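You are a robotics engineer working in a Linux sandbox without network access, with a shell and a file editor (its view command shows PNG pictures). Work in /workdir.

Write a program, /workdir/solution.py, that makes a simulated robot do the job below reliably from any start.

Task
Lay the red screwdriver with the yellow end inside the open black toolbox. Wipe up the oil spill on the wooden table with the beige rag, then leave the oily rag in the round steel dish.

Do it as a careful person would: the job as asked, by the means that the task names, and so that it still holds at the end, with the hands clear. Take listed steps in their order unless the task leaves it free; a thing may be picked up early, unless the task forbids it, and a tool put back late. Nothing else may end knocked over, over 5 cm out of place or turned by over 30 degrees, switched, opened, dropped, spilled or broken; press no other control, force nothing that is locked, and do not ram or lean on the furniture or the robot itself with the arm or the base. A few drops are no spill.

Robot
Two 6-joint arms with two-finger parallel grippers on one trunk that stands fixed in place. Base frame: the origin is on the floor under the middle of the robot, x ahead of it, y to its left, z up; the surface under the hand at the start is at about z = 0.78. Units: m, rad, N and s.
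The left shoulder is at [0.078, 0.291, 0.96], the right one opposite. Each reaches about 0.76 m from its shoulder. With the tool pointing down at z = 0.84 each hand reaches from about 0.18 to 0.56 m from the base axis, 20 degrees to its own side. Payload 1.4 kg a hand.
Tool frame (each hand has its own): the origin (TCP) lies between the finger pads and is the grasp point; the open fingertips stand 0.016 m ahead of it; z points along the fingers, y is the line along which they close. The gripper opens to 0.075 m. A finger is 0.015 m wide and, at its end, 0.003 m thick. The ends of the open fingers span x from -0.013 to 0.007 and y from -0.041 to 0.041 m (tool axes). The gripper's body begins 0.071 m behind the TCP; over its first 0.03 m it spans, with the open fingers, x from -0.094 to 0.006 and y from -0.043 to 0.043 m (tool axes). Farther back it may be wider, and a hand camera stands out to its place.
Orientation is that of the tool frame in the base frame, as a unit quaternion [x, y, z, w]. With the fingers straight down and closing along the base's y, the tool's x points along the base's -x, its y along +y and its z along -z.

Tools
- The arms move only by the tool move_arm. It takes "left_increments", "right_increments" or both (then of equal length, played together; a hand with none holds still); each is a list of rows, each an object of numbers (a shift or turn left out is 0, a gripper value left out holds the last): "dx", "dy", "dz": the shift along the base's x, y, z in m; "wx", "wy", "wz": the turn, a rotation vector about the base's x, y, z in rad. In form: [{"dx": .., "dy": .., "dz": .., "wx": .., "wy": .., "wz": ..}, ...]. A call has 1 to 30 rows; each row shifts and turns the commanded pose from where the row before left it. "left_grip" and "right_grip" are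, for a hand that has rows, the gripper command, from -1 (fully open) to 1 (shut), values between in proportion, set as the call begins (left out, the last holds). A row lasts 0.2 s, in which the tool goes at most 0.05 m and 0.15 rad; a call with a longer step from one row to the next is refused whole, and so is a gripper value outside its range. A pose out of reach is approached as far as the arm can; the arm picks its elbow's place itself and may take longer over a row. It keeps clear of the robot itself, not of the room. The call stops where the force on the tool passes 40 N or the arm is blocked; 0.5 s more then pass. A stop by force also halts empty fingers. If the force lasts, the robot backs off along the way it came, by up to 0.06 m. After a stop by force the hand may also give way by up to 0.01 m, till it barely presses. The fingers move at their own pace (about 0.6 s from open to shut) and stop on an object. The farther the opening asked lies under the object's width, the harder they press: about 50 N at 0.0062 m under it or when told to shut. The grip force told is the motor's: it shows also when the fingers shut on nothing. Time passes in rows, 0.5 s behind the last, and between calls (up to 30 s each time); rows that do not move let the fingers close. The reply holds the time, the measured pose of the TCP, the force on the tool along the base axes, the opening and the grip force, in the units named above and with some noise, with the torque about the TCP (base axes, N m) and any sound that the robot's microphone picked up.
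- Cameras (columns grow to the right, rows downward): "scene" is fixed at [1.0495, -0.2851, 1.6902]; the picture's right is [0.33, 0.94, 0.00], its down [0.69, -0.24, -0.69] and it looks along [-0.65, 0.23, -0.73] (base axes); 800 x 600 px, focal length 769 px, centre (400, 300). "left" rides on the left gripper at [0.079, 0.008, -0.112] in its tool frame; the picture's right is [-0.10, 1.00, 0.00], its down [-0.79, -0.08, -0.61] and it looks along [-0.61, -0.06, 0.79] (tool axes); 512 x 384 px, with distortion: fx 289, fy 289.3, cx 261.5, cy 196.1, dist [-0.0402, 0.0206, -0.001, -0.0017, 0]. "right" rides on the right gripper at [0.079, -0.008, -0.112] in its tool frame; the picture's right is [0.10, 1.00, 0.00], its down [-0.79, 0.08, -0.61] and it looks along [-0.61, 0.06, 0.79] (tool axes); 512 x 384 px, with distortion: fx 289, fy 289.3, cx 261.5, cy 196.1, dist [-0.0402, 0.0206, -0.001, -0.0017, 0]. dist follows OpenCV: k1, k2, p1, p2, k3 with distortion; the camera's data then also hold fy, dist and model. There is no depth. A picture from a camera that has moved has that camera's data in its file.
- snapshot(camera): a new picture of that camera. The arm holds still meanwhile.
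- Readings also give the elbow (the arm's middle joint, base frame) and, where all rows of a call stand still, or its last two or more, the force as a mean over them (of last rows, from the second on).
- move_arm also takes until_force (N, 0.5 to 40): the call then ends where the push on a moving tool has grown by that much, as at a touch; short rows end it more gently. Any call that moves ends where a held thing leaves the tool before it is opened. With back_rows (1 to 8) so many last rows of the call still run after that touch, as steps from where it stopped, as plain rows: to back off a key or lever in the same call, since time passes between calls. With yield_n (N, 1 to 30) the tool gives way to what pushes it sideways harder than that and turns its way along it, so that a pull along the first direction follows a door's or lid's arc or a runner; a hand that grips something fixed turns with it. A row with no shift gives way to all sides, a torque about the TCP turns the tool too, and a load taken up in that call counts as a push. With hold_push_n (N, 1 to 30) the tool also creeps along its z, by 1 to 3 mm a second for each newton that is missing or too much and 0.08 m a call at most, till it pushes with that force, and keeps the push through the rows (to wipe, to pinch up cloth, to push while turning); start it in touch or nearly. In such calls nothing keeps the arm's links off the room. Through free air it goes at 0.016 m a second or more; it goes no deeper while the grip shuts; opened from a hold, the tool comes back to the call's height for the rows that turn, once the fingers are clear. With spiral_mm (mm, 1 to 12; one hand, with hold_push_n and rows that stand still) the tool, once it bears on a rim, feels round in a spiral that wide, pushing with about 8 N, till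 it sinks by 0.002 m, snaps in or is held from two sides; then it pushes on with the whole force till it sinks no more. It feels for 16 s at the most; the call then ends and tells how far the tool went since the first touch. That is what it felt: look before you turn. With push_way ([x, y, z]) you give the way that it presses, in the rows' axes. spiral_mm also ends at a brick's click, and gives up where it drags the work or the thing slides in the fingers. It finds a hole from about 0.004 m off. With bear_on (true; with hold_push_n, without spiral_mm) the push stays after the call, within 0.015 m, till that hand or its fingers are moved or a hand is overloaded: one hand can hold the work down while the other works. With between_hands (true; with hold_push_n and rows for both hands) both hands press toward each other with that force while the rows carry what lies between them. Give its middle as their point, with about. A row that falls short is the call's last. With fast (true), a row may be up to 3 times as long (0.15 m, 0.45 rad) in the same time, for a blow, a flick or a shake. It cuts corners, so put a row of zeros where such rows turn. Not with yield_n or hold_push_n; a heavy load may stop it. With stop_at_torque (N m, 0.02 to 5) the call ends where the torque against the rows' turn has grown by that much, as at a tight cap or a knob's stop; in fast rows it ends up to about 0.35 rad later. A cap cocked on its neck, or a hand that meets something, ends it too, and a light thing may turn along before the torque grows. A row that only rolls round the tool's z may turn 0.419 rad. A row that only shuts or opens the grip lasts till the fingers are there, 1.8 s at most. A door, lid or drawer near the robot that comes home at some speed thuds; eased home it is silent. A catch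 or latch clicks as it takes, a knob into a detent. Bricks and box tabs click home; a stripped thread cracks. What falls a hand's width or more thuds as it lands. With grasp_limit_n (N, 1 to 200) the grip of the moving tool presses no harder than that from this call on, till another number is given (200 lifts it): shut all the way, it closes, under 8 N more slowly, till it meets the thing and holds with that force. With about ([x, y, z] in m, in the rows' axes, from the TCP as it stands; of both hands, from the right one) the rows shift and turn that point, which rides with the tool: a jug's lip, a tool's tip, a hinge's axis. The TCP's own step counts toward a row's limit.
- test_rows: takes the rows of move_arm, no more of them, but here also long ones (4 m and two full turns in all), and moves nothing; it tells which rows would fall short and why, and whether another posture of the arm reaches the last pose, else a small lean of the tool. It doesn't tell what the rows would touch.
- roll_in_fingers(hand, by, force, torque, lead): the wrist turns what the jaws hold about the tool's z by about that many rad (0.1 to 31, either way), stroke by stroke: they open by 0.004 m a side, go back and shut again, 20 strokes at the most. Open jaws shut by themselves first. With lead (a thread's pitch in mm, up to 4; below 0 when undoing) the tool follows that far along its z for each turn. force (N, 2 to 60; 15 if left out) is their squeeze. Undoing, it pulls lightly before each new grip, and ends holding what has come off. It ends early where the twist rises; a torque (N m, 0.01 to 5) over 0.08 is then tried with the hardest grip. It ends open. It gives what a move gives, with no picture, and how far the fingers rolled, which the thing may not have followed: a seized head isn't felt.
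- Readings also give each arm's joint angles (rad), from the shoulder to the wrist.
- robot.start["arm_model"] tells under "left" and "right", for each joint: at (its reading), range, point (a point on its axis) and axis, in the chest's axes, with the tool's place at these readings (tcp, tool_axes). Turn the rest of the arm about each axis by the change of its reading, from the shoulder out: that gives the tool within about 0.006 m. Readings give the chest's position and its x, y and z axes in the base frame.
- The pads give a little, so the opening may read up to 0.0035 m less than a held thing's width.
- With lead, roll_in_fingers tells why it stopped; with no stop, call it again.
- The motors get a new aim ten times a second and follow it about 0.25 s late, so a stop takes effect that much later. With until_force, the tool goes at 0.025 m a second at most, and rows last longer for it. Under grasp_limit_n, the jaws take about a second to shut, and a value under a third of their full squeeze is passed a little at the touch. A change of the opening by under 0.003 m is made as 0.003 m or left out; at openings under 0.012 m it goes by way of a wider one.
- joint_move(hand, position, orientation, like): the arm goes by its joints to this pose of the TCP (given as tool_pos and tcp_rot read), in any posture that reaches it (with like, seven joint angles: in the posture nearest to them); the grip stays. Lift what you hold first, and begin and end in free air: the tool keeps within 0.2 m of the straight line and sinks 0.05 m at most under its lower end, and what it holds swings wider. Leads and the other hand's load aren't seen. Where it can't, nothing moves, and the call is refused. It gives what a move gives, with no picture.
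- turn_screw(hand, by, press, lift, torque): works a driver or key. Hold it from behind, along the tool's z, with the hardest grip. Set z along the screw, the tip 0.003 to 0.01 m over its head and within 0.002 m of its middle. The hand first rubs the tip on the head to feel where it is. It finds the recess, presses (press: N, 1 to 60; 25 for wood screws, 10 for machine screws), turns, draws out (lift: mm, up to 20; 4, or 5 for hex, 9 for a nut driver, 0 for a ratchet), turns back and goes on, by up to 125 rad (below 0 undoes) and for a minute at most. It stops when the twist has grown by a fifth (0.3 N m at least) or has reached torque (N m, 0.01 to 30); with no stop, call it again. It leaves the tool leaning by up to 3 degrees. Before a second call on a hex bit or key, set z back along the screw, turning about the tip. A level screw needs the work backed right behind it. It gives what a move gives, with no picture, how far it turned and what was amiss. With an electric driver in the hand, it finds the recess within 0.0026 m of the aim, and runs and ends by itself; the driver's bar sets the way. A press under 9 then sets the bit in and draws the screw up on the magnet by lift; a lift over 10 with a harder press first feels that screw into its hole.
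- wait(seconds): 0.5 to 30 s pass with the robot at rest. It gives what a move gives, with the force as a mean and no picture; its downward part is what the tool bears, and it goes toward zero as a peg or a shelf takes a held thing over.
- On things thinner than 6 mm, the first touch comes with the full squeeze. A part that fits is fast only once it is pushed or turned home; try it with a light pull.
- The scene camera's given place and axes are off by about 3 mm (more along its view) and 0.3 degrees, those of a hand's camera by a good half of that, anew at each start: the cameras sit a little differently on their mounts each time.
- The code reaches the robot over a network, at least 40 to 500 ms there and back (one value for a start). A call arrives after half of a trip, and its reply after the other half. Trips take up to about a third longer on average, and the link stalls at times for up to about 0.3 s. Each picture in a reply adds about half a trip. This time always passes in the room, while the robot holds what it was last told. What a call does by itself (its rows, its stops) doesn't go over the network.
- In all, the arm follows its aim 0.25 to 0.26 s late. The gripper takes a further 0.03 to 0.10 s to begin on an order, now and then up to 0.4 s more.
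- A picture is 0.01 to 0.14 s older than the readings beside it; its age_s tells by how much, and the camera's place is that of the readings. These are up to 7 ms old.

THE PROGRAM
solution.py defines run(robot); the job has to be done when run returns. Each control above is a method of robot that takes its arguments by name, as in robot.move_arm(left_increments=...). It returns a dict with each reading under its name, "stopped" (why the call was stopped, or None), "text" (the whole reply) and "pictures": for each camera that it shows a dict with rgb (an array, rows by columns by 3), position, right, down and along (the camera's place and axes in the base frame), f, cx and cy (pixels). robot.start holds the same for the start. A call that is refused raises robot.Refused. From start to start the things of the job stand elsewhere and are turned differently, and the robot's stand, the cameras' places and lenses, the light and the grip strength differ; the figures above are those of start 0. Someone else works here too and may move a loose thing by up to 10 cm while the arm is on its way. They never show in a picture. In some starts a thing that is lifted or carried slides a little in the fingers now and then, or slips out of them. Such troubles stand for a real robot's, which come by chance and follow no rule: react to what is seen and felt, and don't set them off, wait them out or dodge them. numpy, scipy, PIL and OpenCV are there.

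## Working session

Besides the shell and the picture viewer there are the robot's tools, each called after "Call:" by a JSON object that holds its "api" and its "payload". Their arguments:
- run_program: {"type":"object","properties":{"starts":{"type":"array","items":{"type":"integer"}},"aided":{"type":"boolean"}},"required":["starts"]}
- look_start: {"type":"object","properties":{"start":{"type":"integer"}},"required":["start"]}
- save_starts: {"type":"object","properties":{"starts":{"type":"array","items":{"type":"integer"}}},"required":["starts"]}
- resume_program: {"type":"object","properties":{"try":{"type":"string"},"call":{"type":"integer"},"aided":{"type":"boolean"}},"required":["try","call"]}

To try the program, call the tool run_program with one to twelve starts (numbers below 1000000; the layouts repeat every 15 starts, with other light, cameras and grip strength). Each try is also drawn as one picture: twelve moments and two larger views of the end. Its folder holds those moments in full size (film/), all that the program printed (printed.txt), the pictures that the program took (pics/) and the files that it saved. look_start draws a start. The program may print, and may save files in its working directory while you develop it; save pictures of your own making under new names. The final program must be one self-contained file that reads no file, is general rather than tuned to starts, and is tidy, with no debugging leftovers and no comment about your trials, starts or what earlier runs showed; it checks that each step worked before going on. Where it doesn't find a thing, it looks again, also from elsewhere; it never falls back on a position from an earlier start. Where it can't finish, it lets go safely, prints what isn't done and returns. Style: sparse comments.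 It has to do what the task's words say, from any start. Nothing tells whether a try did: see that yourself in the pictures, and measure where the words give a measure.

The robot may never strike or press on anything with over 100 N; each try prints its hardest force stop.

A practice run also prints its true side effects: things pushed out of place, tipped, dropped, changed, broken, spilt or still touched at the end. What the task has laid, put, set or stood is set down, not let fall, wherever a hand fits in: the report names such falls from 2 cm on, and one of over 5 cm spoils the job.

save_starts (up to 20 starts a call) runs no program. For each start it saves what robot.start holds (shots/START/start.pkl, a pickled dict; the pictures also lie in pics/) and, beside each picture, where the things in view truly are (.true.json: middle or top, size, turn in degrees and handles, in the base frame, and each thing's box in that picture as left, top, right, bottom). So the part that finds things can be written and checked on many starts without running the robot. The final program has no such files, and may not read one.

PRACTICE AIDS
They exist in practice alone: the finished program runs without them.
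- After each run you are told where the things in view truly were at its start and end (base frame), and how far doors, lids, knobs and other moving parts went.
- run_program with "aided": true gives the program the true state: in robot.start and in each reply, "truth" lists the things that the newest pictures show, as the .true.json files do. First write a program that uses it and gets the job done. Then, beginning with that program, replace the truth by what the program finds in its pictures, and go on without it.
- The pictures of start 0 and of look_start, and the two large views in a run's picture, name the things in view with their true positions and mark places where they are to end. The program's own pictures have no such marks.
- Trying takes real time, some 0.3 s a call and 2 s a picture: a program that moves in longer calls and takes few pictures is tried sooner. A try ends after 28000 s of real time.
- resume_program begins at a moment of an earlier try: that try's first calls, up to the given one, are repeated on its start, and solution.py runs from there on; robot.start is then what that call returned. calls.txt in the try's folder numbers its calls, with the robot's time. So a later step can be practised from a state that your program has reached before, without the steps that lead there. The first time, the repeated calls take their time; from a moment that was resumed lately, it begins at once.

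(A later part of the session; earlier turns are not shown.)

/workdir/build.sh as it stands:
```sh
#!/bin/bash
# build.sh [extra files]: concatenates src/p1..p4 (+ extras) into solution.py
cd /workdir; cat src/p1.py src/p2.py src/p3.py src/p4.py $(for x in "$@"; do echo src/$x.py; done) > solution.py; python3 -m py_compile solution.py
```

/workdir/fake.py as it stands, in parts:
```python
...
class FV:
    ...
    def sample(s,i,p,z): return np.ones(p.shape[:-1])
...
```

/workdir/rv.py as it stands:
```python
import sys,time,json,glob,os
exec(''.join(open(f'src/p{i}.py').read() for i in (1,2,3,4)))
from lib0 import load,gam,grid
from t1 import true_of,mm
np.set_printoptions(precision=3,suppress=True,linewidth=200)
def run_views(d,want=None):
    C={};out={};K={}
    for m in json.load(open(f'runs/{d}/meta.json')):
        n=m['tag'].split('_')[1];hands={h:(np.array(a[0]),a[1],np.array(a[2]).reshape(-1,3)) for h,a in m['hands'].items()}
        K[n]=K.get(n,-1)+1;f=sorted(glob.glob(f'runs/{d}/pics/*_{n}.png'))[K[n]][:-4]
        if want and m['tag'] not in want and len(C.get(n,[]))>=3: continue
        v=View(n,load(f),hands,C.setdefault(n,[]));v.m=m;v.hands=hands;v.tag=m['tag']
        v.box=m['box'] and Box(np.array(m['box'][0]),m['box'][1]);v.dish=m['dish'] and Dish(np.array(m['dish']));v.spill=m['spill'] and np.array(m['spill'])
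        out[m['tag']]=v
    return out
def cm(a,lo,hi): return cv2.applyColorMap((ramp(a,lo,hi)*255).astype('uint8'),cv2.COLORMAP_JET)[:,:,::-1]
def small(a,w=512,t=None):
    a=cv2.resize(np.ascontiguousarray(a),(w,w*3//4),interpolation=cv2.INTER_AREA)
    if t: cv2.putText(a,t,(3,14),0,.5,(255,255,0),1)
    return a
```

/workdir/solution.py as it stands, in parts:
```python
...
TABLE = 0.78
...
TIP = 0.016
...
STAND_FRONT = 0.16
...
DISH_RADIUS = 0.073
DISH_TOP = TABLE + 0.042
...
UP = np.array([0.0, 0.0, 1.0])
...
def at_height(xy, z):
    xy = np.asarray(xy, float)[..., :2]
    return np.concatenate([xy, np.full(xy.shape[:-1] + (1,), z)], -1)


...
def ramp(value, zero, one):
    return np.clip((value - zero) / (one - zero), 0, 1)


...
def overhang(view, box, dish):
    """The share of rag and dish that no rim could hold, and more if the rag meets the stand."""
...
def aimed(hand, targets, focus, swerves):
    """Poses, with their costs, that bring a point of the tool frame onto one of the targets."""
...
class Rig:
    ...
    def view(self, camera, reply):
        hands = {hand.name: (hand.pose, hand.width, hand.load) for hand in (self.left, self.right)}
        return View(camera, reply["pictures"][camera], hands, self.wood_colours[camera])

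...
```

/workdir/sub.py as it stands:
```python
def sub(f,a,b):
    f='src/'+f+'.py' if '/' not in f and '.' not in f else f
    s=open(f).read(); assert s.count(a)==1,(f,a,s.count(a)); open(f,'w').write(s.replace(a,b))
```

View /workdir/v/a.png

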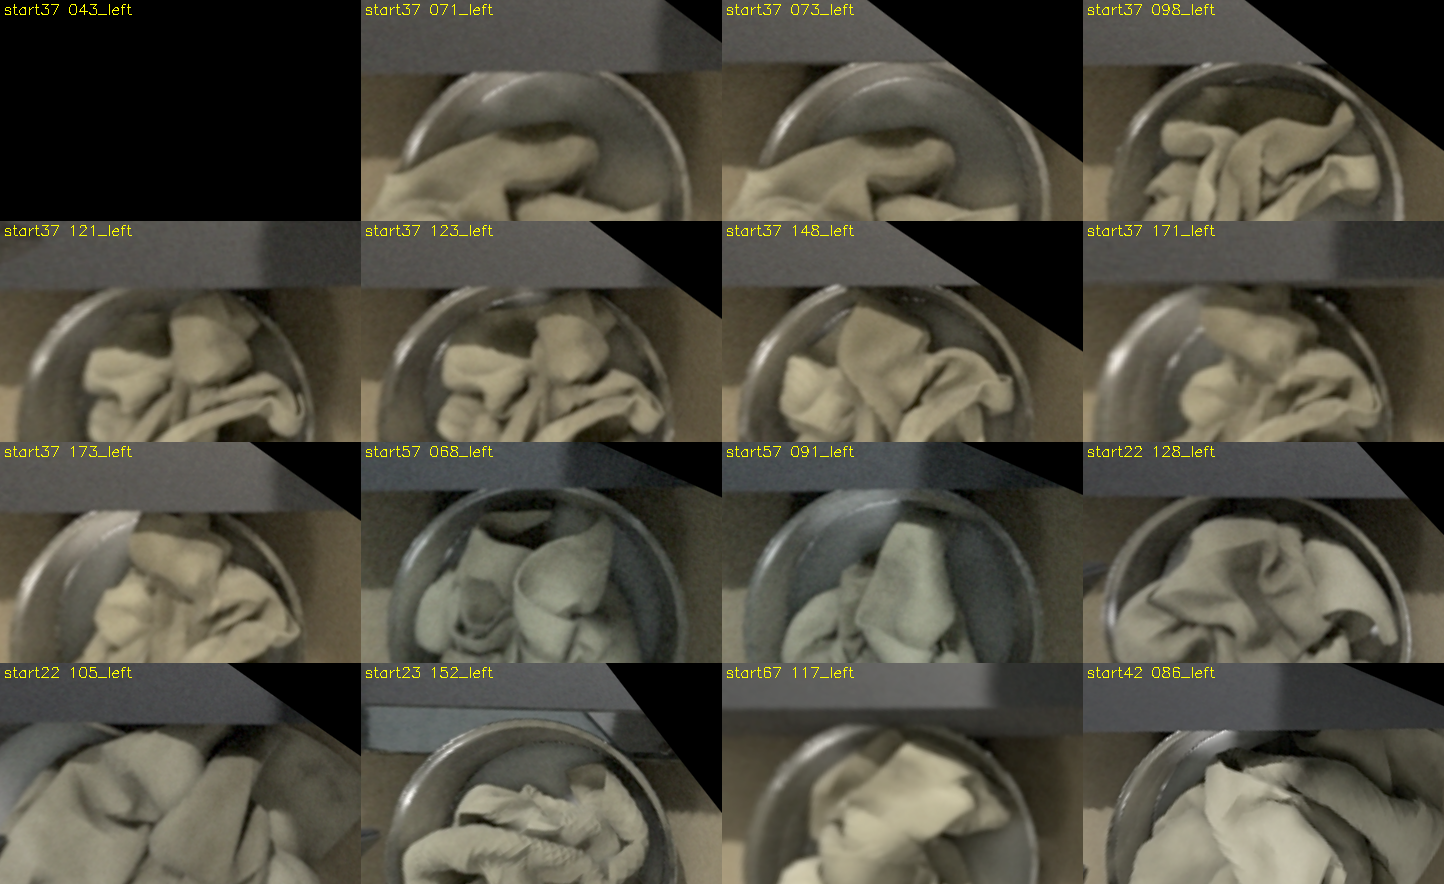

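```bash
cd /workdir; cat > e4.py <<'EOF'
from sub import sub
sub('p2','''    extra = 0.1 * (view.sample(cloth, strip, DISH_TOP)[at_stand].sum() > 15)
''','''    unmirrored = view.sample(cloth & (view.yellow > -0.065), strip, DISH_TOP)
    extra = 0.2 * (unmirrored[at_stand].sum() > 15)
''')
sub('p4','''< 0.06 + 0.02 * self.poor_lays''','''< 0.115 + 0.02 * self.poor_lays''')
sub('p4','''        by_stand = ramp(target[0] - DISH_RADIUS - STAND_FRONT, 0.04, 0.015)
        target[0] += by_stand * (0.01 + 0.003 * self.poor_lays)
''','''        target[0] += 0.007 * ramp(target[0] - DISH_RADIUS - STAND_FRONT, 0.04, 0.015)
''')
sub('p4','''        poses, cost = aimed("left", [at_height(centre, TABLE)], TIP * UP, np.linspace(-1.5, 1.5, 11))
''','''        poses, cost = aimed("left", [at_height(centre, TABLE)], TIP * UP,
                            np.linspace(-1.5, 1.5, 11))
''')
EOF
python3 e4.py; ./build.sh; awk 'length>100{print FILENAME": "FNR": "length}' solution.py; python3 -m pyflakes solution.py 2>&1 | head; wc -l solution.py
cat > t43.py <<'EOF'
from rv import *
S=[('022_start37',['098_left','121_left','123_left','148_left','171_left','173_left']),('023_start57',['068_left','091_left']),('015_start22',['128_left','105_left']),('015_start23',['152_left']),('023_start67',['071_left','117_left']),('022_start42',['086_left','109_left']),('014_start12',['069_left'])]
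for d,tags in S:
    V=run_views(d,tags)
    print(d,[(t,round(float(overhang(V[t],V[t].box,V[t].dish)),3)) for t in tags])
EOF
python3 t43.py; RE=1 python3 fake.py 7 | cut -c1-200; seq 15 34 | xargs -P 2 -n1 python3 fake.py | sort -n | cut -c1-130
```

```text
python3.13: No module named pyflakes
1148 solution.py
022_start37 [('098_left', 0.157), ('121_left', 0.063), ('123_left', 0.332), ('148_left', 0.342), ('171_left', 0.235), ('173_left', 0.076)]
023_start57 [('068_left', 0.087), ('091_left', 0.13)]
015_start22 [('128_left', 0.028), ('105_left', 0.433)]
015_start23 [('152_left', 0.053)]
023_start67 [('071_left', 0.097), ('117_left', 0.23)]
022_start42 [('086_left', 0.318), ('109_left', 0.024)]
014_start12 [('069_left', 0.0)]
7 {'left': 628, 'right': 188} worst (0.011, 'touch_down/take_rag') room 0.06 3s grasp [ 0.793 -0.137 -0.162 -1.04 ] place [-0.05  -0.028] [-0.2   -0.    -1.571] pinch [-0.333 -0.102] [-0.073 -0.119 -0
15 {'left': 380, 'right': 188} worst (0.019, 'touch_down/take_driver') room 0.06 2s grasp [ 0.798 -0.533 -0.305  1.846] place [-0.
16 {'left': 382, 'right': 186} worst (0.024, 'release/lay_rag') room 0.06 2s grasp [ 0.792 -0.016 -0.099 -0.161] place [-0.05   0.
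17 {'left': 378, 'right': 174} worst (0.021, 'release/lay_rag') room 0.07 2s grasp [ 0.794 -0.042 -0.167  0.708] place [-0.05  -0.
18 {'left': 369, 'right': 193} worst (0.021, 'release/lay_rag') room 0.06 2s grasp [ 0.798  0.243 -0.327 -1.73 ] place [-0.05   0.
19 {'left': 378, 'right': 178} worst (0.021, 'release/lay_rag') room 0.06 2s grasp [ 0.793  0.149 -0.15   1.121] place [-0.05   0.
20 {'left': 380, 'right': 184} worst (0.02, 'release/lay_rag') room 0.06 2s grasp [ 0.793 -0.012 -0.121  0.517] place [-0.05  -0.0
21 {'left': 376, 'right': 181} worst (0.013, 'slide_clear/take_driver') room 0.06 2s grasp [ 0.793 -0.014 -0.211 -0.405] place [-0
22 {'left': 377, 'right': 185} worst (0.021, 'release/lay_rag') room 0.06 2s grasp [ 0.796  0.101 -0.279  1.585] place [-0.05  -0.
23 {'left': 382, 'right': 178} worst (0.024, 'release/lay_rag') room 0.06 2s grasp [ 0.793  0.088 -0.085  1.416] place [-0.05  -0.
24 {'left': 374, 'right': 181} worst (0.021, 'release/lay_rag') room 0.06 2s grasp [ 0.793  0.181 -0.11   1.364] place [-0.05   0.
25 {'left': 377, 'right': 179} worst (0.021, 'release/lay_rag') room 0.06 2s grasp [ 0.795 -0.105 -0.207  0.663] place [-0.05  -0.
26 {'left': 382, 'right': 189} worst (0.025, 'release/lay_driver') room 0.06 2s grasp [ 0.794  0.059 -0.161 -1.836] place [-0.05  
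27 {'left': 389, 'right': 182} worst (0.019, 'release/lay_rag') room 0.06 2s grasp [ 0.795 -0.075 -0.22   1.681] place [-0.05  -0.
28 {'left': 388, 'right': 173} worst (0.026, 'release/lay_driver') room 0.06 1s grasp [0.791 0.    0.    0.509] place [-0.05 -0.03
29 {'left': 380, 'right': 189} worst (0.022, 'release/lay_rag') room 0.06 1s grasp [ 0.794 -0.057 -0.204  2.53 ] place [-0.05  -0.
30 {'left': 383, 'right': 201} worst (0.023, 'lay_driver/stow_driver') room 0.06 2s grasp [ 0.796  0.324 -0.244 -2.038] place [-0.
31 {'left': 373, 'right': 192} worst (0.018, 'take/take_driver') room 0.06 2s grasp [ 0.797  0.174 -0.295 -1.643] place [-0.05  -0
32 {'left': 378, 'right': 181} worst (0.019, 'slide_clear/take_driver') room 0.06 2s grasp [ 0.792 -0.047  0.088  0.485] place [-0
33 {'left': 385, 'right': 186} worst (0.02, 'release/lay_rag') room 0.06 2s grasp [ 0.793 -0.129 -0.168 -0.996] place [-0.05   0.0
34 {'left': 383, 'right': 192} worst (0.026, 'release/lay_driver') room 0.06 1s grasp [ 0.792 -0.034 -0.061 -2.075] place [-0.05  
```

Call:
{"api": "run_program", "payload": {"starts": [105,121,137,170,186,202,218,250,266,282,298,314], "aided": false}}

```text
start 105: the program ran to its end; ended at 133 s after 67 calls; force stops 0; side effects: none; picture: runs/024_start105/film.png
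truly, at the start (base frame, m): insulated flat screwdriver middle [0.287, -0.15, 0.792], turned 51.0 degrees; toolbox top [0.53, -0.44, 0.784], turned -180.0 degrees; rag middle [0.621, 0.144, 0.793], its own corners [[0.597, 0.082, 0.781], [0.498, 0.185, 0.794], [0.596, 0.165, 0.805], [0.755, 0.075, 0.781]], 27% lying open; parts dish top [0.274, 0.105, 0.794], turned 152.0 degrees; front-end toolbox latch middle [0.38, -0.235, 0.873], turned to 165.0 degrees (shut 0.0, open 165.0); steel parts dish middle [0.274, 0.105, 0.801], turned 152.0 degrees; small adjustable wrench middle [0.452, -0.249, 0.79], turned 90.0 degrees; large ratchet middle [0.49, -0.234, 0.798], turned -90.0 degrees; short extension bar middle [0.53, -0.215, 0.792], turned -90.0 degrees; teal flat screwdriver middle [0.556, -0.264, 0.792], turned -97.0 degrees; brown cross-head screwdriver middle [0.59, -0.265, 0.796], turned -90.0 degrees; small ratchet middle [0.624, -0.243, 0.795], turned -90.0 degrees; toolbox middle [0.526, -0.44, 0.855], turned -180.0 degrees
truly, at the end (base frame, m): insulated flat screwdriver middle [0.457, -0.448, 0.796], turned 86.0 degrees; toolbox top [0.53, -0.44, 0.784], turned -180.0 degrees; rag middle [0.281, 0.095, 0.816], its own corners [[0.286, 0.071, 0.796], [0.225, 0.137, 0.795], [0.262, 0.132, 0.795], [0.305, 0.05, 0.805]], 12% lying open; parts dish top [0.274, 0.105, 0.794], turned 152.0 degrees; front-end toolbox latch middle [0.38, -0.235, 0.873], turned to 165.0 degrees (shut 0.0, open 165.0); small adjustable wrench middle [0.452, -0.249, 0.79], turned 90.0 degrees; steel parts dish middle [0.274, 0.105, 0.801], turned 152.0 degrees; large ratchet middle [0.49, -0.234, 0.798], turned -90.0 degrees; toolbox middle [0.526, -0.44, 0.855], turned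 -180.0 degrees; short extension bar middle [0.53, -0.215, 0.792], turned -90.0 degrees; teal flat screwdriver middle [0.556, -0.264, 0.792], turned -97.0 degrees; large adjustable wrench middle [0.519, -0.479, 0.794], turned -94.0 degrees; chair-end toolbox latch middle [0.38, -0.645, 0.873], turned to 165.0 degrees (shut 0.0, open 165.0); brown cross-head screwdriver middle [0.59, -0.265, 0.796], turned -90.0 degrees; small ratchet middle [0.624, -0.243, 0.795], turned -90.0 degrees; large adjustable wrench worm middle [0.501, -0.596, 0.796], turned to 1858.1 degrees (shut 0.0, open 2555.0)
truly, parts that move: front-end toolbox latch turns from 0 (shut) to 165 (open) degrees: 165 at the start, 165 to 165 on the way, 165 at the end; large adjustable wrench worm turns from 0 (shut) to 2555 (open) degrees: 1858.1 at the start, 1858.1 to 1858.1 on the way, 1858.1 at the end; large adjustable wrench jaw slides from 0 (shut) to 44 (open) mm: 32 at the start, 32 to 32 on the way, 32 at the end; medium adjustable wrench jaw slides from 0 (shut) to 35 (open) mm: 20.8 at the start, 20.8 to 20.8 on the way, 20.8 at the end; toolbox lid turns from 0 (shut) to 112 (open) degrees: 112 at the start, 112 to 112 on the way, 112 at the end; carrying handle turns from 0 (shut) to 90 (open) degrees: 0 at the start, 0 to 0 on the way, 0 at the end; medium adjustable wrench worm turns from 0 (shut) to 2555 (open) degrees: 1509.7 at the start, 1509.7 to 1509.7 on the way, 1509.7 at the end; small adjustable wrench jaw slides from 0 (shut) to 23 (open) mm: 10.7 at the start, 10.7 to 10.7 on the way, 10.7 at the end

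start 121: the program ran to its end; ended at 125 s after 76 calls; force stops 0; side effects: none; picture: runs/024_start121/film.png
truly, at the start (base frame, m): insulated flat screwdriver middle [0.272, -0.192, 0.792], turned -146.0 degrees; toolbox top [0.53, -0.29, 0.784], turned -180.0 degrees; rag middle [0.621, 0.293, 0.793], its own corners [[0.597, 0.232, 0.781], [0.498, 0.335, 0.794], [0.596, 0.315, 0.805], [0.755, 0.224, 0.781]], 27% lying open; parts dish top [0.368, 0.306, 0.794], turned 89.0 degrees; front-end toolbox latch middle [0.38, -0.085, 0.873], turned to 165.0 degrees (shut 0.0, open 165.0); steel parts dish middle [0.368, 0.306, 0.801], turned 89.0 degrees; small adjustable wrench middle [0.452, -0.1, 0.79], turned 90.0 degrees; small adjustable wrench worm middle [0.457, -0.037, 0.79], turned to 1161.3 degrees (shut 0.0, open 2555.0); small adjustable wrench jaw middle [0.461, -0.02, 0.791], slid to 0.0107 (shut 0.0, open 0.023); large ratchet middle [0.49, -0.084, 0.798], turned -90.0 degrees; large ratchet lever middle [0.503, -0.169, 0.803], turned to 25.0 degrees (shut -25.0, open 25.0); short extension bar middle [0.53, -0.065, 0.792], turned -90.0 degrees; teal flat screwdriver middle [0.555, -0.114, 0.792], turned -97.0 degrees; toolbox middle [0.526, -0.29, 0.855], turned -180.0 degrees; brown cross-head screwdriver middle [0.59, -0.115, 0.796], turned -90.0 degrees; small ratchet middle [0.624, -0.093, 0.795], turned -90.0 degrees
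truly, at the end (base frame, m): insulated flat screwdriver middle [0.46, -0.355, 0.796], turned -95.0 degrees; toolbox top [0.53, -0.29, 0.784], turned -180.0 degrees; rag middle [0.382, 0.301, 0.814], its own corners [[0.396, 0.296, 0.798], [0.314, 0.339, 0.81], [0.375, 0.316, 0.823], [0.461, 0.21, 0.781]], 14% lying open; steel parts dish middle [0.368, 0.306, 0.801], turned 89.0 degrees; chair-end toolbox latch middle [0.38, -0.495, 0.873], turned to 165.0 degrees (shut 0.0, open 165.0); front-end toolbox latch middle [0.38, -0.085, 0.873], turned to 165.0 degrees (shut 0.0, open 165.0); toolbox middle [0.526, -0.29, 0.855], turned -180.0 degrees; large adjustable wrench middle [0.518, -0.33, 0.794], turned -94.0 degrees; large ratchet lever middle [0.503, -0.169, 0.803], turned to 25.0 degrees (shut -25.0, open 25.0); small adjustable wrench middle [0.452, -0.1, 0.79], turned 90.0 degrees; large ratchet middle [0.49, -0.084, 0.798], turned -90.0 degrees; small adjustable wrench worm middle [0.457, -0.037, 0.79], turned to 1161.3 degrees (shut 0.0, open 2555.0); medium adjustable wrench middle [0.601, -0.345, 0.792], turned -93.0 degrees; small adjustable wrench jaw middle [0.461, -0.02, 0.791], slid to 0.0107 (shut 0.0, open 0.023); medium adjustable wrench jaw middle [0.576, -0.462, 0.794], slid to 0.0208 (shut 0.0, open 0.035); medium adjustable wrench worm middle [0.588, -0.438, 0.793], turned to 1509.7 degrees (shut 0.0, open 2555.0)
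truly, parts that move: front-end toolbox latch turns from 0 (shut) to 165 (open) degrees: 165 at the start, 165 to 165 on the way, 165 at the end; small adjustable wrench worm turns from 0 (shut) to 2555 (open) degrees: 1161.3 at the start, 1161.3 to 1161.3 on the way, 1161.3 at the end; small adjustable wrench jaw slides from 0 (shut) to 23 (open) mm: 10.7 at the start, 10.7 to 10.7 on the way, 10.7 at the end; large ratchet lever turns from -25 (shut) to 25 (open) degrees: 25 at the start, 25 to 25 on the way, 25 at the end; medium adjustable wrench jaw slides from 0 (shut) to 35 (open) mm: 20.8 at the start, 20.8 to 20.8 on the way, 20.8 at the end; medium adjustable wrench worm turns from 0 (shut) to 2555 (open) degrees: 1509.7 at the start, 1509.7 to 1509.7 on the way, 1509.7 at the end; chair-end toolbox latch turns from 0 (shut) to 165 (open) degrees: 165 at the start, 165 to 165 on the way, 165 at the end; toolbox lid turns from 0 (shut) to 112 (open) degrees: 112 at the start, 112 to 112 on the way, 112 at the end

start 137: the program ran to its end; ended at 158 s after 71 calls; force stops 0; side effects: none; picture: runs/024_start137/film.png
truly, at the start (base frame, m): insulated flat screwdriver middle [0.27, -0.011, 0.792], turned -4.0 degrees; rag middle [0.621, 0.244, 0.793], its own corners [[0.597, 0.182, 0.781], [0.498, 0.285, 0.794], [0.596, 0.265, 0.805], [0.755, 0.175, 0.781]], 27% lying open; parts dish top [0.326, 0.124, 0.794], turned 22.0 degrees; front-end toolbox latch middle [0.38, -0.135, 0.873], turned to 165.0 degrees (shut 0.0, open 165.0); steel parts dish middle [0.326, 0.124, 0.801], turned 22.0 degrees; small adjustable wrench worm middle [0.457, -0.087, 0.79], turned to 1161.3 degrees (shut 0.0, open 2555.0); small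 adjustable wrench middle [0.452, -0.149, 0.79], turned 90.0 degrees; small adjustable wrench jaw middle [0.461, -0.069, 0.791], slid to 0.0107 (shut 0.0, open 0.023); large ratchet middle [0.49, -0.134, 0.798], turned -90.0 degrees; large ratchet lever middle [0.503, -0.219, 0.803], turned to 25.0 degrees (shut -25.0, open 25.0); teal flat screwdriver middle [0.555, -0.164, 0.792], turned -97.0 degrees; brown cross-head screwdriver middle [0.59, -0.165, 0.796], turned -90.0 degrees; toolbox middle [0.526, -0.34, 0.855], turned -180.0 degrees; small ratchet middle [0.624, -0.143, 0.795], turned -90.0 degrees; large adjustable wrench middle [0.519, -0.379, 0.794], turned -94.0 degrees
truly, at the end (base frame, m): insulated flat screwdriver middle [0.46, -0.337, 0.796], turned -90.0 degrees; rag middle [0.325, 0.121, 0.817], its own corners [[0.319, 0.126, 0.795], [0.286, 0.17, 0.799], [0.334, 0.132, 0.826], [0.302, 0.112, 0.795]], 10% lying open; parts dish top [0.326, 0.124, 0.794], turned 22.0 degrees; chair-end toolbox latch middle [0.38, -0.545, 0.873], turned to 165.0 degrees (shut 0.0, open 165.0); steel parts dish middle [0.326, 0.124, 0.801], turned 22.0 degrees; toolbox middle [0.526, -0.34, 0.855], turned -180.0 degrees; large ratchet lever middle [0.503, -0.219, 0.803], turned to 25.0 degrees (shut -25.0, open 25.0); small adjustable wrench middle [0.452, -0.149, 0.79], turned 90.0 degrees; large adjustable wrench middle [0.519, -0.379, 0.794], turned -94.0 degrees; large ratchet middle [0.49, -0.134, 0.798], turned -90.0 degrees; small adjustable wrench worm middle [0.457, -0.087, 0.79], turned to 1161.3 degrees (shut 0.0, open 2555.0); small adjustable wrench jaw middle [0.461, -0.069, 0.791], slid to 0.0107 (shut 0.0, open 0.023); medium adjustable wrench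 middle [0.601, -0.394, 0.792], turned -93.0 degrees; teal flat screwdriver middle [0.555, -0.164, 0.792], turned -97.0 degrees; medium adjustable wrench worm middle [0.588, -0.488, 0.793], turned to 1509.7 degrees (shut 0.0, open 2555.0); medium adjustable wrench jaw middle [0.576, -0.512, 0.794], slid to 0.0208 (shut 0.0, open 0.035)
truly, parts that move: front-end toolbox latch turns from 0 (shut) to 165 (open) degrees: 165 at the start, 165 to 165 on the way, 165 at the end; small adjustable wrench worm turns from 0 (shut) to 2555 (open) degrees: 1161.3 at the start, 1161.3 to 1161.3 on the way, 1161.3 at the end; small adjustable wrench jaw slides from 0 (shut) to 23 (open) mm: 10.7 at the start, 10.7 to 10.7 on the way, 10.7 at the end; large ratchet lever turns from -25 (shut) to 25 (open) degrees: 25 at the start, 25 to 25 on the way, 25 at the end; medium adjustable wrench jaw slides from 0 (shut) to 35 (open) mm: 20.8 at the start, 20.8 to 20.8 on the way, 20.8 at the end; medium adjustable wrench worm turns from 0 (shut) to 2555 (open) degrees: 1509.7 at the start, 1509.7 to 1509.7 on the way, 1509.7 at the end; toolbox lid turns from 0 (shut) to 112 (open) degrees: 112 at the start, 112 to 112 on the way, 112 at the end; large adjustable wrench jaw slides from 0 (shut) to 44 (open) mm: 32 at the start, 32 to 32 on the way, 32 at the end

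start 170: the program ran to its end; ended at 142 s after 69 calls; force stops 0; side effects: none; picture: runs/024_start170/film.png
truly, at the start (base frame, m): insulated flat screwdriver middle [0.235, -0.237, 0.792], turned 84.0 degrees; toolbox top [0.53, -0.29, 0.784], turned -180.0 degrees; rag middle [0.621, 0.294, 0.793], its own corners [[0.597, 0.232, 0.781], [0.498, 0.335, 0.794], [0.596, 0.315, 0.805], [0.755, 0.225, 0.781]], 27% lying open; parts dish top [0.349, 0.19, 0.794], turned -2.0 degrees; front-end toolbox latch middle [0.38, -0.085, 0.873], turned to 165.0 degrees (shut 0.0, open 165.0); steel parts dish middle [0.349, 0.19, 0.801], turned -2.0 degrees; small adjustable wrench middle [0.452, -0.099, 0.79], turned 90.0 degrees; small adjustable wrench worm middle [0.457, -0.037, 0.79], turned to 1161.3 degrees (shut 0.0, open 2555.0); large ratchet lever middle [0.503, -0.169, 0.803], turned to 25.0 degrees (shut -25.0, open 25.0); large ratchet middle [0.49, -0.084, 0.798], turned -90.0 degrees; small adjustable wrench jaw middle [0.461, -0.019, 0.791], slid to 0.0107 (shut 0.0, open 0.023); short extension bar middle [0.53, -0.065, 0.792], turned -90.0 degrees; toolbox middle [0.526, -0.29, 0.855], turned -180.0 degrees; teal flat screwdriver middle [0.555, -0.114, 0.792], turned -97.0 degrees; brown cross-head screwdriver middle [0.59, -0.115, 0.796], turned -90.0 degrees; large adjustable wrench middle [0.518, -0.329, 0.794], turned -94.0 degrees
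truly, at the end (base frame, m): insulated flat screwdriver middle [0.468, -0.308, 0.796], turned 92.0 degrees; toolbox top [0.53, -0.29, 0.784], turned -180.0 degrees; rag middle [0.357, 0.183, 0.816], its own corners [[0.357, 0.147, 0.795], [0.309, 0.262, 0.806], [0.357, 0.197, 0.826], [0.328, 0.148, 0.801]], 11% lying open; parts dish top [0.349, 0.19, 0.794], turned -2.0 degrees; chair-end toolbox latch middle [0.38, -0.495, 0.873], turned to 165.0 degrees (shut 0.0, open 165.0); steel parts dish middle [0.349, 0.19, 0.801], turned -2.0 degrees; front-end toolbox latch middle [0.38, -0.085, 0.873], turned to 165.0 degrees (shut 0.0, open 165.0); toolbox middle [0.526, -0.29, 0.855], turned -180.0 degrees; large adjustable wrench middle [0.519, -0.329, 0.794], turned -94.0 degrees; large ratchet lever middle [0.503, -0.169, 0.803], turned to 25.0 degrees (shut -25.0, open 25.0); large adjustable wrench jaw middle [0.48, -0.474, 0.796], slid to 0.032 (shut 0.0, open 0.044); large adjustable wrench worm middle [0.501, -0.446, 0.796], turned to 1858.1 degrees (shut 0.0, open 2555.0); small adjustable wrench middle [0.452, -0.099, 0.79], turned 90.0 degrees; large ratchet middle [0.49, -0.084, 0.798], turned -90.0 degrees; small adjustable wrench worm middle [0.457, -0.037, 0.79], turned to 1161.3 degrees (shut 0.0, open 2555.0); medium adjustable wrench middle [0.601, -0.344, 0.792], turned -93.0 degrees
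truly, parts that move: front-end toolbox latch turns from 0 (shut) to 165 (open) degrees: 165 at the start, 165 to 165 on the way, 165 at the end; small adjustable wrench worm turns from 0 (shut) to 2555 (open) degrees: 1161.3 at the start, 1161.3 to 1161.3 on the way, 1161.3 at the end; large ratchet lever turns from -25 (shut) to 25 (open) degrees: 25 at the start, 25 to 25 on the way, 25 at the end; small adjustable wrench jaw slides from 0 (shut) to 23 (open) mm: 10.7 at the start, 10.7 to 10.7 on the way, 10.7 at the end; large adjustable wrench jaw slides from 0 (shut) to 44 (open) mm: 32 at the start, 32 to 32 on the way, 32 at the end; large adjustable wrench worm turns from 0 (shut) to 2555 (open) degrees: 1858.1 at the start, 1858.1 to 1858.1 on the way, 1858.1 at the end; chair-end toolbox latch turns from 0 (shut) to 165 (open) degrees: 165 at the start, 165 to 165 on the way, 165 at the end; medium adjustable wrench jaw slides from 0 (shut) to 35 (open) mm: 20.8 at the start, 20.8 to 20.8 on the way, 20.8 at the end

start 186: the program ran to its end; ended at 130 s after 76 calls; force stops 0; side effects: none; picture: runs/024_start186/film.png
truly, at the start (base frame, m): insulated flat screwdriver middle [0.283, -0.231, 0.792], turned 163.0 degrees; toolbox top [0.53, -0.44, 0.784], turned -180.0 degrees; rag middle [0.621, 0.144, 0.793], its own corners [[0.597, 0.082, 0.781], [0.498, 0.185, 0.794], [0.596, 0.165, 0.805], [0.755, 0.075, 0.781]], 27% lying open; parts dish top [0.305, 0.172, 0.794], turned -110.0 degrees; front-end toolbox latch middle [0.38, -0.235, 0.873], turned to 165.0 degrees (shut 0.0, open 165.0); steel parts dish middle [0.305, 0.172, 0.801], turned -110.0 degrees; small adjustable wrench jaw middle [0.461, -0.169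, 0.791], slid to 0.0107 (shut 0.0, open 0.023); small adjustable wrench middle [0.452, -0.249, 0.79], turned 90.0 degrees; large ratchet middle [0.49, -0.234, 0.798], turned -90.0 degrees; short extension bar middle [0.53, -0.215, 0.792], turned -90.0 degrees; teal flat screwdriver middle [0.556, -0.264, 0.792], turned -97.0 degrees; brown cross-head screwdriver middle [0.59, -0.265, 0.796], turned -90.0 degrees; small ratchet middle [0.624, -0.243, 0.795], turned -90.0 degrees; toolbox middle [0.526, -0.44, 0.855], turned -180.0 degrees; large adjustable wrench middle [0.519, -0.479, 0.794], turned -94.0 degrees
truly, at the end (base frame, m): insulated flat screwdriver middle [0.445, -0.464, 0.796], turned 93.0 degrees; toolbox top [0.53, -0.44, 0.784], turned -180.0 degrees; rag middle [0.316, 0.163, 0.814], its own corners [[0.291, 0.16, 0.795], [0.264, 0.198, 0.795], [0.299, 0.21, 0.796], [0.36, 0.073, 0.781]], 14% lying open; parts dish top [0.305, 0.172, 0.794], turned -110.0 degrees; front-end toolbox latch middle [0.38, -0.235, 0.873], turned to 165.0 degrees (shut 0.0, open 165.0); steel parts dish middle [0.305, 0.172, 0.801], turned -110.0 degrees; small adjustable wrench middle [0.452, -0.249, 0.79], turned 90.0 degrees; large ratchet middle [0.49, -0.234, 0.798], turned -90.0 degrees; small adjustable wrench jaw middle [0.461, -0.169, 0.791], slid to 0.0107 (shut 0.0, open 0.023); toolbox middle [0.526, -0.44, 0.855], turned -180.0 degrees; short extension bar middle [0.53, -0.215, 0.792], turned -90.0 degrees; teal flat screwdriver middle [0.556, -0.264, 0.792], turned -97.0 degrees; large adjustable wrench middle [0.519, -0.479, 0.794], turned -94.0 degrees; chair-end toolbox latch middle [0.38, -0.645, 0.873], turned to 165.0 degrees (shut 0.0, open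 165.0); brown cross-head screwdriver middle [0.59, -0.265, 0.796], turned -90.0 degrees; large adjustable wrench worm middle [0.501, -0.596, 0.796], turned to 1858.1 degrees (shut 0.0, open 2555.0)
truly, parts that move: front-end toolbox latch turns from 0 (shut) to 165 (open) degrees: 165 at the start, 165 to 165 on the way, 165 at the end; small adjustable wrench jaw slides from 0 (shut) to 23 (open) mm: 10.7 at the start, 10.7 to 10.7 on the way, 10.7 at the end; large adjustable wrench worm turns from 0 (shut) to 2555 (open) degrees: 1858.1 at the start, 1858.1 to 1858.1 on the way, 1858.1 at the end; large adjustable wrench jaw slides from 0 (shut) to 44 (open) mm: 32 at the start, 32 to 32 on the way, 32 at the end; medium adjustable wrench worm turns from 0 (shut) to 2555 (open) degrees: 1509.7 at the start, 1509.7 to 1509.7 on the way, 1509.7 at the end; medium adjustable wrench jaw slides from 0 (shut) to 35 (open) mm: 20.8 at the start, 20.8 to 20.8 on the way, 20.8 at the end; toolbox lid turns from 0 (shut) to 112 (open) degrees: 112 at the start, 112 to 112 on the way, 112 at the end; large ratchet lever turns from -25 (shut) to 25 (open) degrees: 25 at the start, 25 to 25 on the way, 25 at the end

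start 202: the program ran to its end; ended at 190 s after 94 calls; force stops 0; side effects: none; picture: runs/024_start202/film.png
truly, at the start (base frame, m): insulated flat screwdriver middle [0.22, -0.158, 0.792], turned 146.0 degrees; toolbox top [0.48, -0.29, 0.784], turned -180.0 degrees; rag middle [0.571, 0.293, 0.793], its own corners [[0.547, 0.232, 0.781], [0.448, 0.335, 0.794], [0.546, 0.315, 0.805], [0.705, 0.224, 0.781]], 27% lying open; parts dish top [0.234, 0.189, 0.794], turned 118.0 degrees; steel parts dish middle [0.234, 0.189, 0.801], turned 118.0 degrees; chair-end toolbox latch middle [0.33, -0.495, 0.873], turned to 165.0 degrees (shut 0.0, open 165.0); large adjustable wrench middle [0.468, -0.33, 0.794], turned -94.0 degrees; toolbox middle [0.476, -0.29, 0.855], turned -180.0 degrees; front-end toolbox latch middle [0.33, -0.085, 0.873], turned to 165.0 degrees (shut 0.0, open 165.0); large adjustable wrench jaw middle [0.429, -0.474, 0.796], slid to 0.032 (shut 0.0, open 0.044); large adjustable wrench worm middle [0.451, -0.446, 0.796], turned to 1858.1 degrees (shut 0.0, open 2555.0); large ratchet lever middle [0.453, -0.169, 0.803], turned to 25.0 degrees (shut -25.0, open 25.0); small adjustable wrench middle [0.402, -0.1, 0.79], turned 90.0 degrees; large ratchet middle [0.44, -0.084, 0.798], turned -90.0 degrees; small adjustable wrench worm middle [0.407, -0.037, 0.79], turned to 1161.3 degrees (shut 0.0, open 2555.0); small adjustable wrench jaw middle [0.411, -0.02, 0.791], slid to 0.0107 (shut 0.0, open 0.023)
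truly, at the end (base frame, m): insulated flat screwdriver middle [0.411, -0.282, 0.796], turned 93.0 degrees; toolbox top [0.48, -0.29, 0.784], turned -180.0 degrees; rag middle [0.243, 0.19, 0.819], its own corners [[0.208, 0.195, 0.795], [0.195, 0.243, 0.823], [0.252, 0.217, 0.837], [0.218, 0.129, 0.799]], 12% lying open; parts dish top [0.234, 0.189, 0.794], turned 118.0 degrees; chair-end toolbox latch middle [0.33, -0.495, 0.873], turned to 165.0 degrees (shut 0.0, open 165.0); steel parts dish middle [0.234, 0.189, 0.801], turned 118.0 degrees; front-end toolbox latch middle [0.33, -0.085, 0.873], turned to 165.0 degrees (shut 0.0, open 165.0); toolbox middle [0.476, -0.29, 0.855], turned -180.0 degrees; large adjustable wrench middle [0.468, -0.33, 0.794], turned -94.0 degrees; large ratchet lever middle [0.453, -0.169, 0.803], turned to 25.0 degrees (shut -25.0, open 25.0); large adjustable wrench worm middle [0.451, -0.446, 0.796], turned to 1858.1 degrees (shut 0.0, open 2555.0); large adjustable wrench jaw middle [0.429, -0.474, 0.796], slid to 0.032 (shut 0.0, open 0.044); small adjustable wrench middle [0.402, -0.1, 0.79], turned 90.0 degrees; large ratchet middle [0.44, -0.084, 0.798], turned -90.0 degrees; medium adjustable wrench middle [0.551, -0.345, 0.792], turned -93.0 degrees; medium adjustable wrench worm middle [0.538, -0.438, 0.793], turned to 1509.7 degrees (shut 0.0, open 2555.0)
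truly, parts that move: chair-end toolbox latch turns from 0 (shut) to 165 (open) degrees: 165 at the start, 165 to 165 on the way, 165 at the end; front-end toolbox latch turns from 0 (shut) to 165 (open) degrees: 165 at the start, 165 to 165 on the way, 165 at the end; large adjustable wrench jaw slides from 0 (shut) to 44 (open) mm: 32 at the start, 32 to 32 on the way, 32 at the end; large adjustable wrench worm turns from 0 (shut) to 2555 (open) degrees: 1858.1 at the start, 1858.1 to 1858.1 on the way, 1858.1 at the end; large ratchet lever turns from -25 (shut) to 25 (open) degrees: 25 at the start, 25 to 25 on the way, 25 at the end; small adjustable wrench worm turns from 0 (shut) to 2555 (open) degrees: 1161.3 at the start, 1161.3 to 1161.3 on the way, 1161.3 at the end; small adjustable wrench jaw slides from 0 (shut) to 23 (open) mm: 10.7 at the start, 10.7 to 10.7 on the way, 10.7 at the end; medium adjustable wrench jaw slides from 0 (shut) to 35 (open) mm: 20.8 at the start, 20.8 to 20.8 on the way, 20.8 at the end

start 218: the program ran to its end; ended at 129 s after 71 calls; force stops 0; side effects: none; picture: runs/024_start218/film.png
truly, at the start (base frame, m): insulated flat screwdriver middle [0.29, -0.219, 0.792], turned -82.0 degrees; toolbox top [0.53, -0.39, 0.784], turned -180.0 degrees; rag middle [0.621, 0.194, 0.793], its own corners [[0.597, 0.132, 0.781], [0.498, 0.235, 0.794], [0.596, 0.215, 0.805], [0.755, 0.125, 0.781]], 27% lying open; parts dish top [0.263, 0.077, 0.794], turned 92.0 degrees; front-end toolbox latch middle [0.38, -0.185, 0.873], turned to 165.0 degrees (shut 0.0, open 165.0); steel parts dish middle [0.263, 0.077, 0.801], turned 92.0 degrees; small adjustable wrench worm middle [0.457, -0.137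, 0.79], turned to 1161.3 degrees (shut 0.0, open 2555.0); small adjustable wrench jaw middle [0.461, -0.119, 0.791], slid to 0.0107 (shut 0.0, open 0.023); small adjustable wrench middle [0.452, -0.199, 0.79], turned 90.0 degrees; large ratchet middle [0.49, -0.184, 0.798], turned -90.0 degrees; short extension bar middle [0.53, -0.165, 0.792], turned -90.0 degrees; large ratchet lever middle [0.503, -0.269, 0.803], turned to 25.0 degrees (shut -25.0, open 25.0); teal flat screwdriver middle [0.556, -0.214, 0.792], turned -97.0 degrees; brown cross-head screwdriver middle [0.59, -0.215, 0.796], turned -90.0 degrees; small ratchet middle [0.624, -0.193, 0.795], turned -90.0 degrees; toolbox middle [0.526, -0.39, 0.855], turned -180.0 degrees
truly, at the end (base frame, m): insulated flat screwdriver middle [0.466, -0.4, 0.796], turned -85.0 degrees; toolbox top [0.53, -0.39, 0.784], turned -180.0 degrees; rag middle [0.272, 0.058, 0.818], its own corners [[0.28, 0.072, 0.795], [0.254, 0.119, 0.796], [0.272, 0.082, 0.821], [0.221, 0.028, 0.809]], 11% lying open; parts dish top [0.263, 0.077, 0.794], turned 92.0 degrees; front-end toolbox latch middle [0.38, -0.185, 0.873], turned to 165.0 degrees (shut 0.0, open 165.0); small adjustable wrench middle [0.452, -0.199, 0.79], turned 90.0 degrees; large ratchet lever middle [0.503, -0.269, 0.803], turned to 25.0 degrees (shut -25.0, open 25.0); toolbox middle [0.526, -0.39, 0.855], turned -180.0 degrees; small adjustable wrench worm middle [0.457, -0.137, 0.79], turned to 1161.3 degrees (shut 0.0, open 2555.0); large ratchet middle [0.49, -0.184, 0.798], turned -90.0 degrees; steel parts dish middle [0.263, 0.077, 0.801], turned 92.0 degrees; small adjustable wrench jaw middle [0.461, -0.119, 0.791], slid to 0.0107 (shut 0.0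, open 0.023); large adjustable wrench middle [0.519, -0.429, 0.794], turned -94.0 degrees; short extension bar middle [0.53, -0.165, 0.792], turned -90.0 degrees; teal flat screwdriver middle [0.556, -0.214, 0.792], turned -97.0 degrees; brown cross-head screwdriver middle [0.59, -0.215, 0.796], turned -90.0 degrees
truly, parts that move: front-end toolbox latch turns from 0 (shut) to 165 (open) degrees: 165 at the start, 165 to 165 on the way, 165 at the end; small adjustable wrench worm turns from 0 (shut) to 2555 (open) degrees: 1161.3 at the start, 1161.3 to 1161.3 on the way, 1161.3 at the end; small adjustable wrench jaw slides from 0 (shut) to 23 (open) mm: 10.7 at the start, 10.7 to 10.7 on the way, 10.7 at the end; large ratchet lever turns from -25 (shut) to 25 (open) degrees: 25 at the start, 25 to 25 on the way, 25 at the end; medium adjustable wrench worm turns from 0 (shut) to 2555 (open) degrees: 1509.7 at the start, 1509.7 to 1509.7 on the way, 1509.7 at the end; toolbox lid turns from 0 (shut) to 112 (open) degrees: 112 at the start, 112 to 112 on the way, 112 at the end; large adjustable wrench worm turns from 0 (shut) to 2555 (open) degrees: 1858.1 at the start, 1858.1 to 1858.1 on the way, 1858.1 at the end; large adjustable wrench jaw slides from 0 (shut) to 44 (open) mm: 32 at the start, 32 to 32 on the way, 32 at the end

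start 250: the program ran to its end; ended at 128 s after 67 calls; force stops 0; side effects: none; picture: runs/024_start250/film.png
truly, at the start (base frame, m): insulated flat screwdriver middle [0.244, -0.023, 0.792], turned -137.0 degrees; toolbox top [0.53, -0.34, 0.784], turned -180.0 degrees; rag middle [0.621, 0.243, 0.793], its own corners [[0.597, 0.182, 0.781], [0.498, 0.285, 0.794], [0.596, 0.265, 0.805], [0.755, 0.174, 0.781]], 27% lying open; parts dish top [0.328, 0.171, 0.794], turned 81.0 degrees; front-end toolbox latch middle [0.38, -0.135, 0.873], turned to 165.0 degrees (shut 0.0, open 165.0); steel parts dish middle [0.328, 0.171, 0.801], turned 81.0 degrees; small adjustable wrench worm middle [0.457, -0.087, 0.79], turned to 1161.3 degrees (shut 0.0, open 2555.0); small adjustable wrench middle [0.452, -0.15, 0.79], turned 90.0 degrees; large ratchet middle [0.49, -0.134, 0.798], turned -90.0 degrees; large ratchet lever middle [0.503, -0.219, 0.803], turned to 25.0 degrees (shut -25.0, open 25.0); short extension bar middle [0.53, -0.115, 0.792], turned -90.0 degrees; teal flat screwdriver middle [0.555, -0.164, 0.792], turned -97.0 degrees; brown cross-head screwdriver middle [0.59, -0.165, 0.796], turned -90.0 degrees; toolbox middle [0.526, -0.34, 0.855], turned -180.0 degrees; small ratchet middle [0.624, -0.143, 0.795], turned -90.0 degrees; large adjustable wrench middle [0.518, -0.38, 0.794], turned -94.0 degrees
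truly, at the end (base frame, m): insulated flat screwdriver middle [0.475, -0.382, 0.796], turned -90.0 degrees; toolbox top [0.53, -0.34, 0.784], turned -180.0 degrees; rag middle [0.329, 0.169, 0.817], its own corners [[0.29, 0.179, 0.795], [0.308, 0.234, 0.808], [0.338, 0.177, 0.831], [0.339, 0.129, 0.795]], 10% lying open; parts dish top [0.328, 0.171, 0.794], turned 81.0 degrees; steel parts dish middle [0.328, 0.171, 0.801], turned 81.0 degrees; toolbox middle [0.526, -0.34, 0.855], turned -180.0 degrees; large ratchet lever middle [0.503, -0.219, 0.803], turned to 25.0 degrees (shut -25.0, open 25.0); small adjustable wrench middle [0.452, -0.15, 0.79], turned 90.0 degrees; large adjustable wrench middle [0.518, -0.38, 0.794], turned -94.0 degrees; large ratchet middle [0.49, -0.134, 0.798], turned -90.0 degrees; small adjustable wrench worm middle [0.457, -0.087, 0.79], turned to 1161.3 degrees (shut 0.0, open 2555.0); large adjustable wrench worm middle [0.501, -0.496, 0.796], turned to 1858.1 degrees (shut 0.0, open 2555.0); large adjustable wrench jaw middle [0.479, -0.524, 0.796], slid to 0.032 (shut 0.0, open 0.044); short extension bar middle [0.53, -0.115, 0.792], turned -90.0 degrees; medium adjustable wrench middle [0.601, -0.395, 0.792], turned -93.0 degrees; teal flat screwdriver middle [0.555, -0.164, 0.792], turned -97.0 degrees
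truly, parts that move: front-end toolbox latch turns from 0 (shut) to 165 (open) degrees: 165 at the start, 165 to 165 on the way, 165 at the end; small adjustable wrench worm turns from 0 (shut) to 2555 (open) degrees: 1161.3 at the start, 1161.3 to 1161.3 on the way, 1161.3 at the end; large ratchet lever turns from -25 (shut) to 25 (open) degrees: 25 at the start, 25 to 25 on the way, 25 at the end; large adjustable wrench worm turns from 0 (shut) to 2555 (open) degrees: 1858.1 at the start, 1858.1 to 1858.1 on the way, 1858.1 at the end; large adjustable wrench jaw slides from 0 (shut) to 44 (open) mm: 32 at the start, 32 to 32 on the way, 32 at the end; chair-end toolbox latch turns from 0 (shut) to 165 (open) degrees: 165 at the start, 165 to 165 on the way, 165 at the end; medium adjustable wrench jaw slides from 0 (shut) to 35 (open) mm: 20.8 at the start, 20.8 to 20.8 on the way, 20.8 at the end; medium adjustable wrench worm turns from 0 (shut) to 2555 (open) degrees: 1509.7 at the start, 1509.7 to 1509.7 on the way, 1509.7 at the end

start 266: the program ran to its end; ended at 153 s after 68 calls; force stops 0; side effects: none; picture: runs/024_start266/film.png
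truly, at the start (base frame, m): insulated flat screwdriver middle [0.316, -0.248, 0.792], turned 66.0 degrees; toolbox top [0.53, -0.39, 0.784], turned -180.0 degrees; rag middle [0.621, 0.194, 0.793], its own corners [[0.597, 0.132, 0.781], [0.498, 0.235, 0.794], [0.596, 0.215, 0.805], [0.755, 0.125, 0.781]], 27% lying open; parts dish top [0.32, 0.071, 0.794], turned -152.0 degrees; front-end toolbox latch middle [0.38, -0.185, 0.873], turned to 165.0 degrees (shut 0.0, open 165.0); steel parts dish middle [0.32, 0.071, 0.801], turned -152.0 degrees; small adjustable wrench middle [0.452, -0.199, 0.79], turned 90.0 degrees; small adjustable wrench worm middle [0.457, -0.137, 0.79], turned to 1161.3 degrees (shut 0.0, open 2555.0); small adjustable wrench jaw middle [0.461, -0.119, 0.791], slid to 0.0107 (shut 0.0, open 0.023); large ratchet middle [0.49, -0.184, 0.798], turned -90.0 degrees; short extension bar middle [0.53, -0.165, 0.792], turned -90.0 degrees; teal flat screwdriver middle [0.556, -0.214, 0.792], turned -97.0 degrees; brown cross-head screwdriver middle [0.59, -0.215, 0.796], turned -90.0 degrees; toolbox middle [0.526, -0.39, 0.855], turned -180.0 degrees; small ratchet middle [0.624, -0.193, 0.795], turned -90.0 degrees; large adjustable wrench middle [0.519, -0.429, 0.794], turned -94.0 degrees
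truly, at the end (base frame, m): insulated flat screwdriver middle [0.45, -0.39, 0.796], turned 93.0 degrees; toolbox top [0.53, -0.39, 0.784], turned -180.0 degrees; rag middle [0.324, 0.062, 0.814], its own corners [[0.281, 0.087, 0.798], [0.316, 0.118, 0.795], [0.325, 0.077, 0.821], [0.303, -0.021, 0.784]], 13% lying open; parts dish top [0.32, 0.071, 0.794], turned -152.0 degrees; front-end toolbox latch middle [0.38, -0.185, 0.873], turned to 165.0 degrees (shut 0.0, open 165.0); small adjustable wrench middle [0.452, -0.199, 0.79], turned 90.0 degrees; toolbox middle [0.526, -0.39, 0.855], turned -180.0 degrees; small adjustable wrench worm middle [0.457, -0.137, 0.79], turned to 1161.3 degrees (shut 0.0, open 2555.0); large ratchet middle [0.49, -0.184, 0.798], turned -90.0 degrees; chair-end toolbox latch middle [0.38, -0.595, 0.873], turned to 165.0 degrees (shut 0.0, open 165.0); small adjustable wrench jaw middle [0.461, -0.119, 0.791], slid to 0.0107 (shut 0.0, open 0.023); steel parts dish middle [0.32, 0.071, 0.801], turned -152.0 degrees; large adjustable wrench middle [0.519, -0.429, 0.794], turned -94.0 degrees; short extension bar middle [0.53, -0.165, 0.792], turned -90.0 degrees; teal flat screwdriver middle [0.556, -0.214, 0.792], turned -97.0 degrees; large adjustable wrench worm middle [0.501, -0.546, 0.796], turned to 1858.1 degrees (shut 0.0, open 2555.0)
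truly, parts that move: front-end toolbox latch turns from 0 (shut) to 165 (open) degrees: 165 at the start, 165 to 165 on the way, 165 at the end; small adjustable wrench worm turns from 0 (shut) to 2555 (open) degrees: 1161.3 at the start, 1161.3 to 1161.3 on the way, 1161.3 at the end; small adjustable wrench jaw slides from 0 (shut) to 23 (open) mm: 10.7 at the start, 10.7 to 10.7 on the way, 10.7 at the end; large adjustable wrench worm turns from 0 (shut) to 2555 (open) degrees: 1858.1 at the start, 1858.1 to 1858.1 on the way, 1858.1 at the end; large adjustable wrench jaw slides from 0 (shut) to 44 (open) mm: 32 at the start, 32 to 32 on the way, 32 at the end; medium adjustable wrench worm turns from 0 (shut) to 2555 (open) degrees: 1509.7 at the start, 1509.7 to 1509.7 on the way, 1509.7 at the end; medium adjustable wrench jaw slides from 0 (shut) to 35 (open) mm: 20.8 at the start, 20.8 to 20.8 on the way, 20.8 at the end; toolbox lid turns from 0 (shut) to 112 (open) degrees: 112 at the start, 112 to 112 on the way, 112 at the end

start 282: the program ran to its end; ended at 127 s after 74 calls; force stops 0; side effects: none; picture: runs/024_start282/film.png
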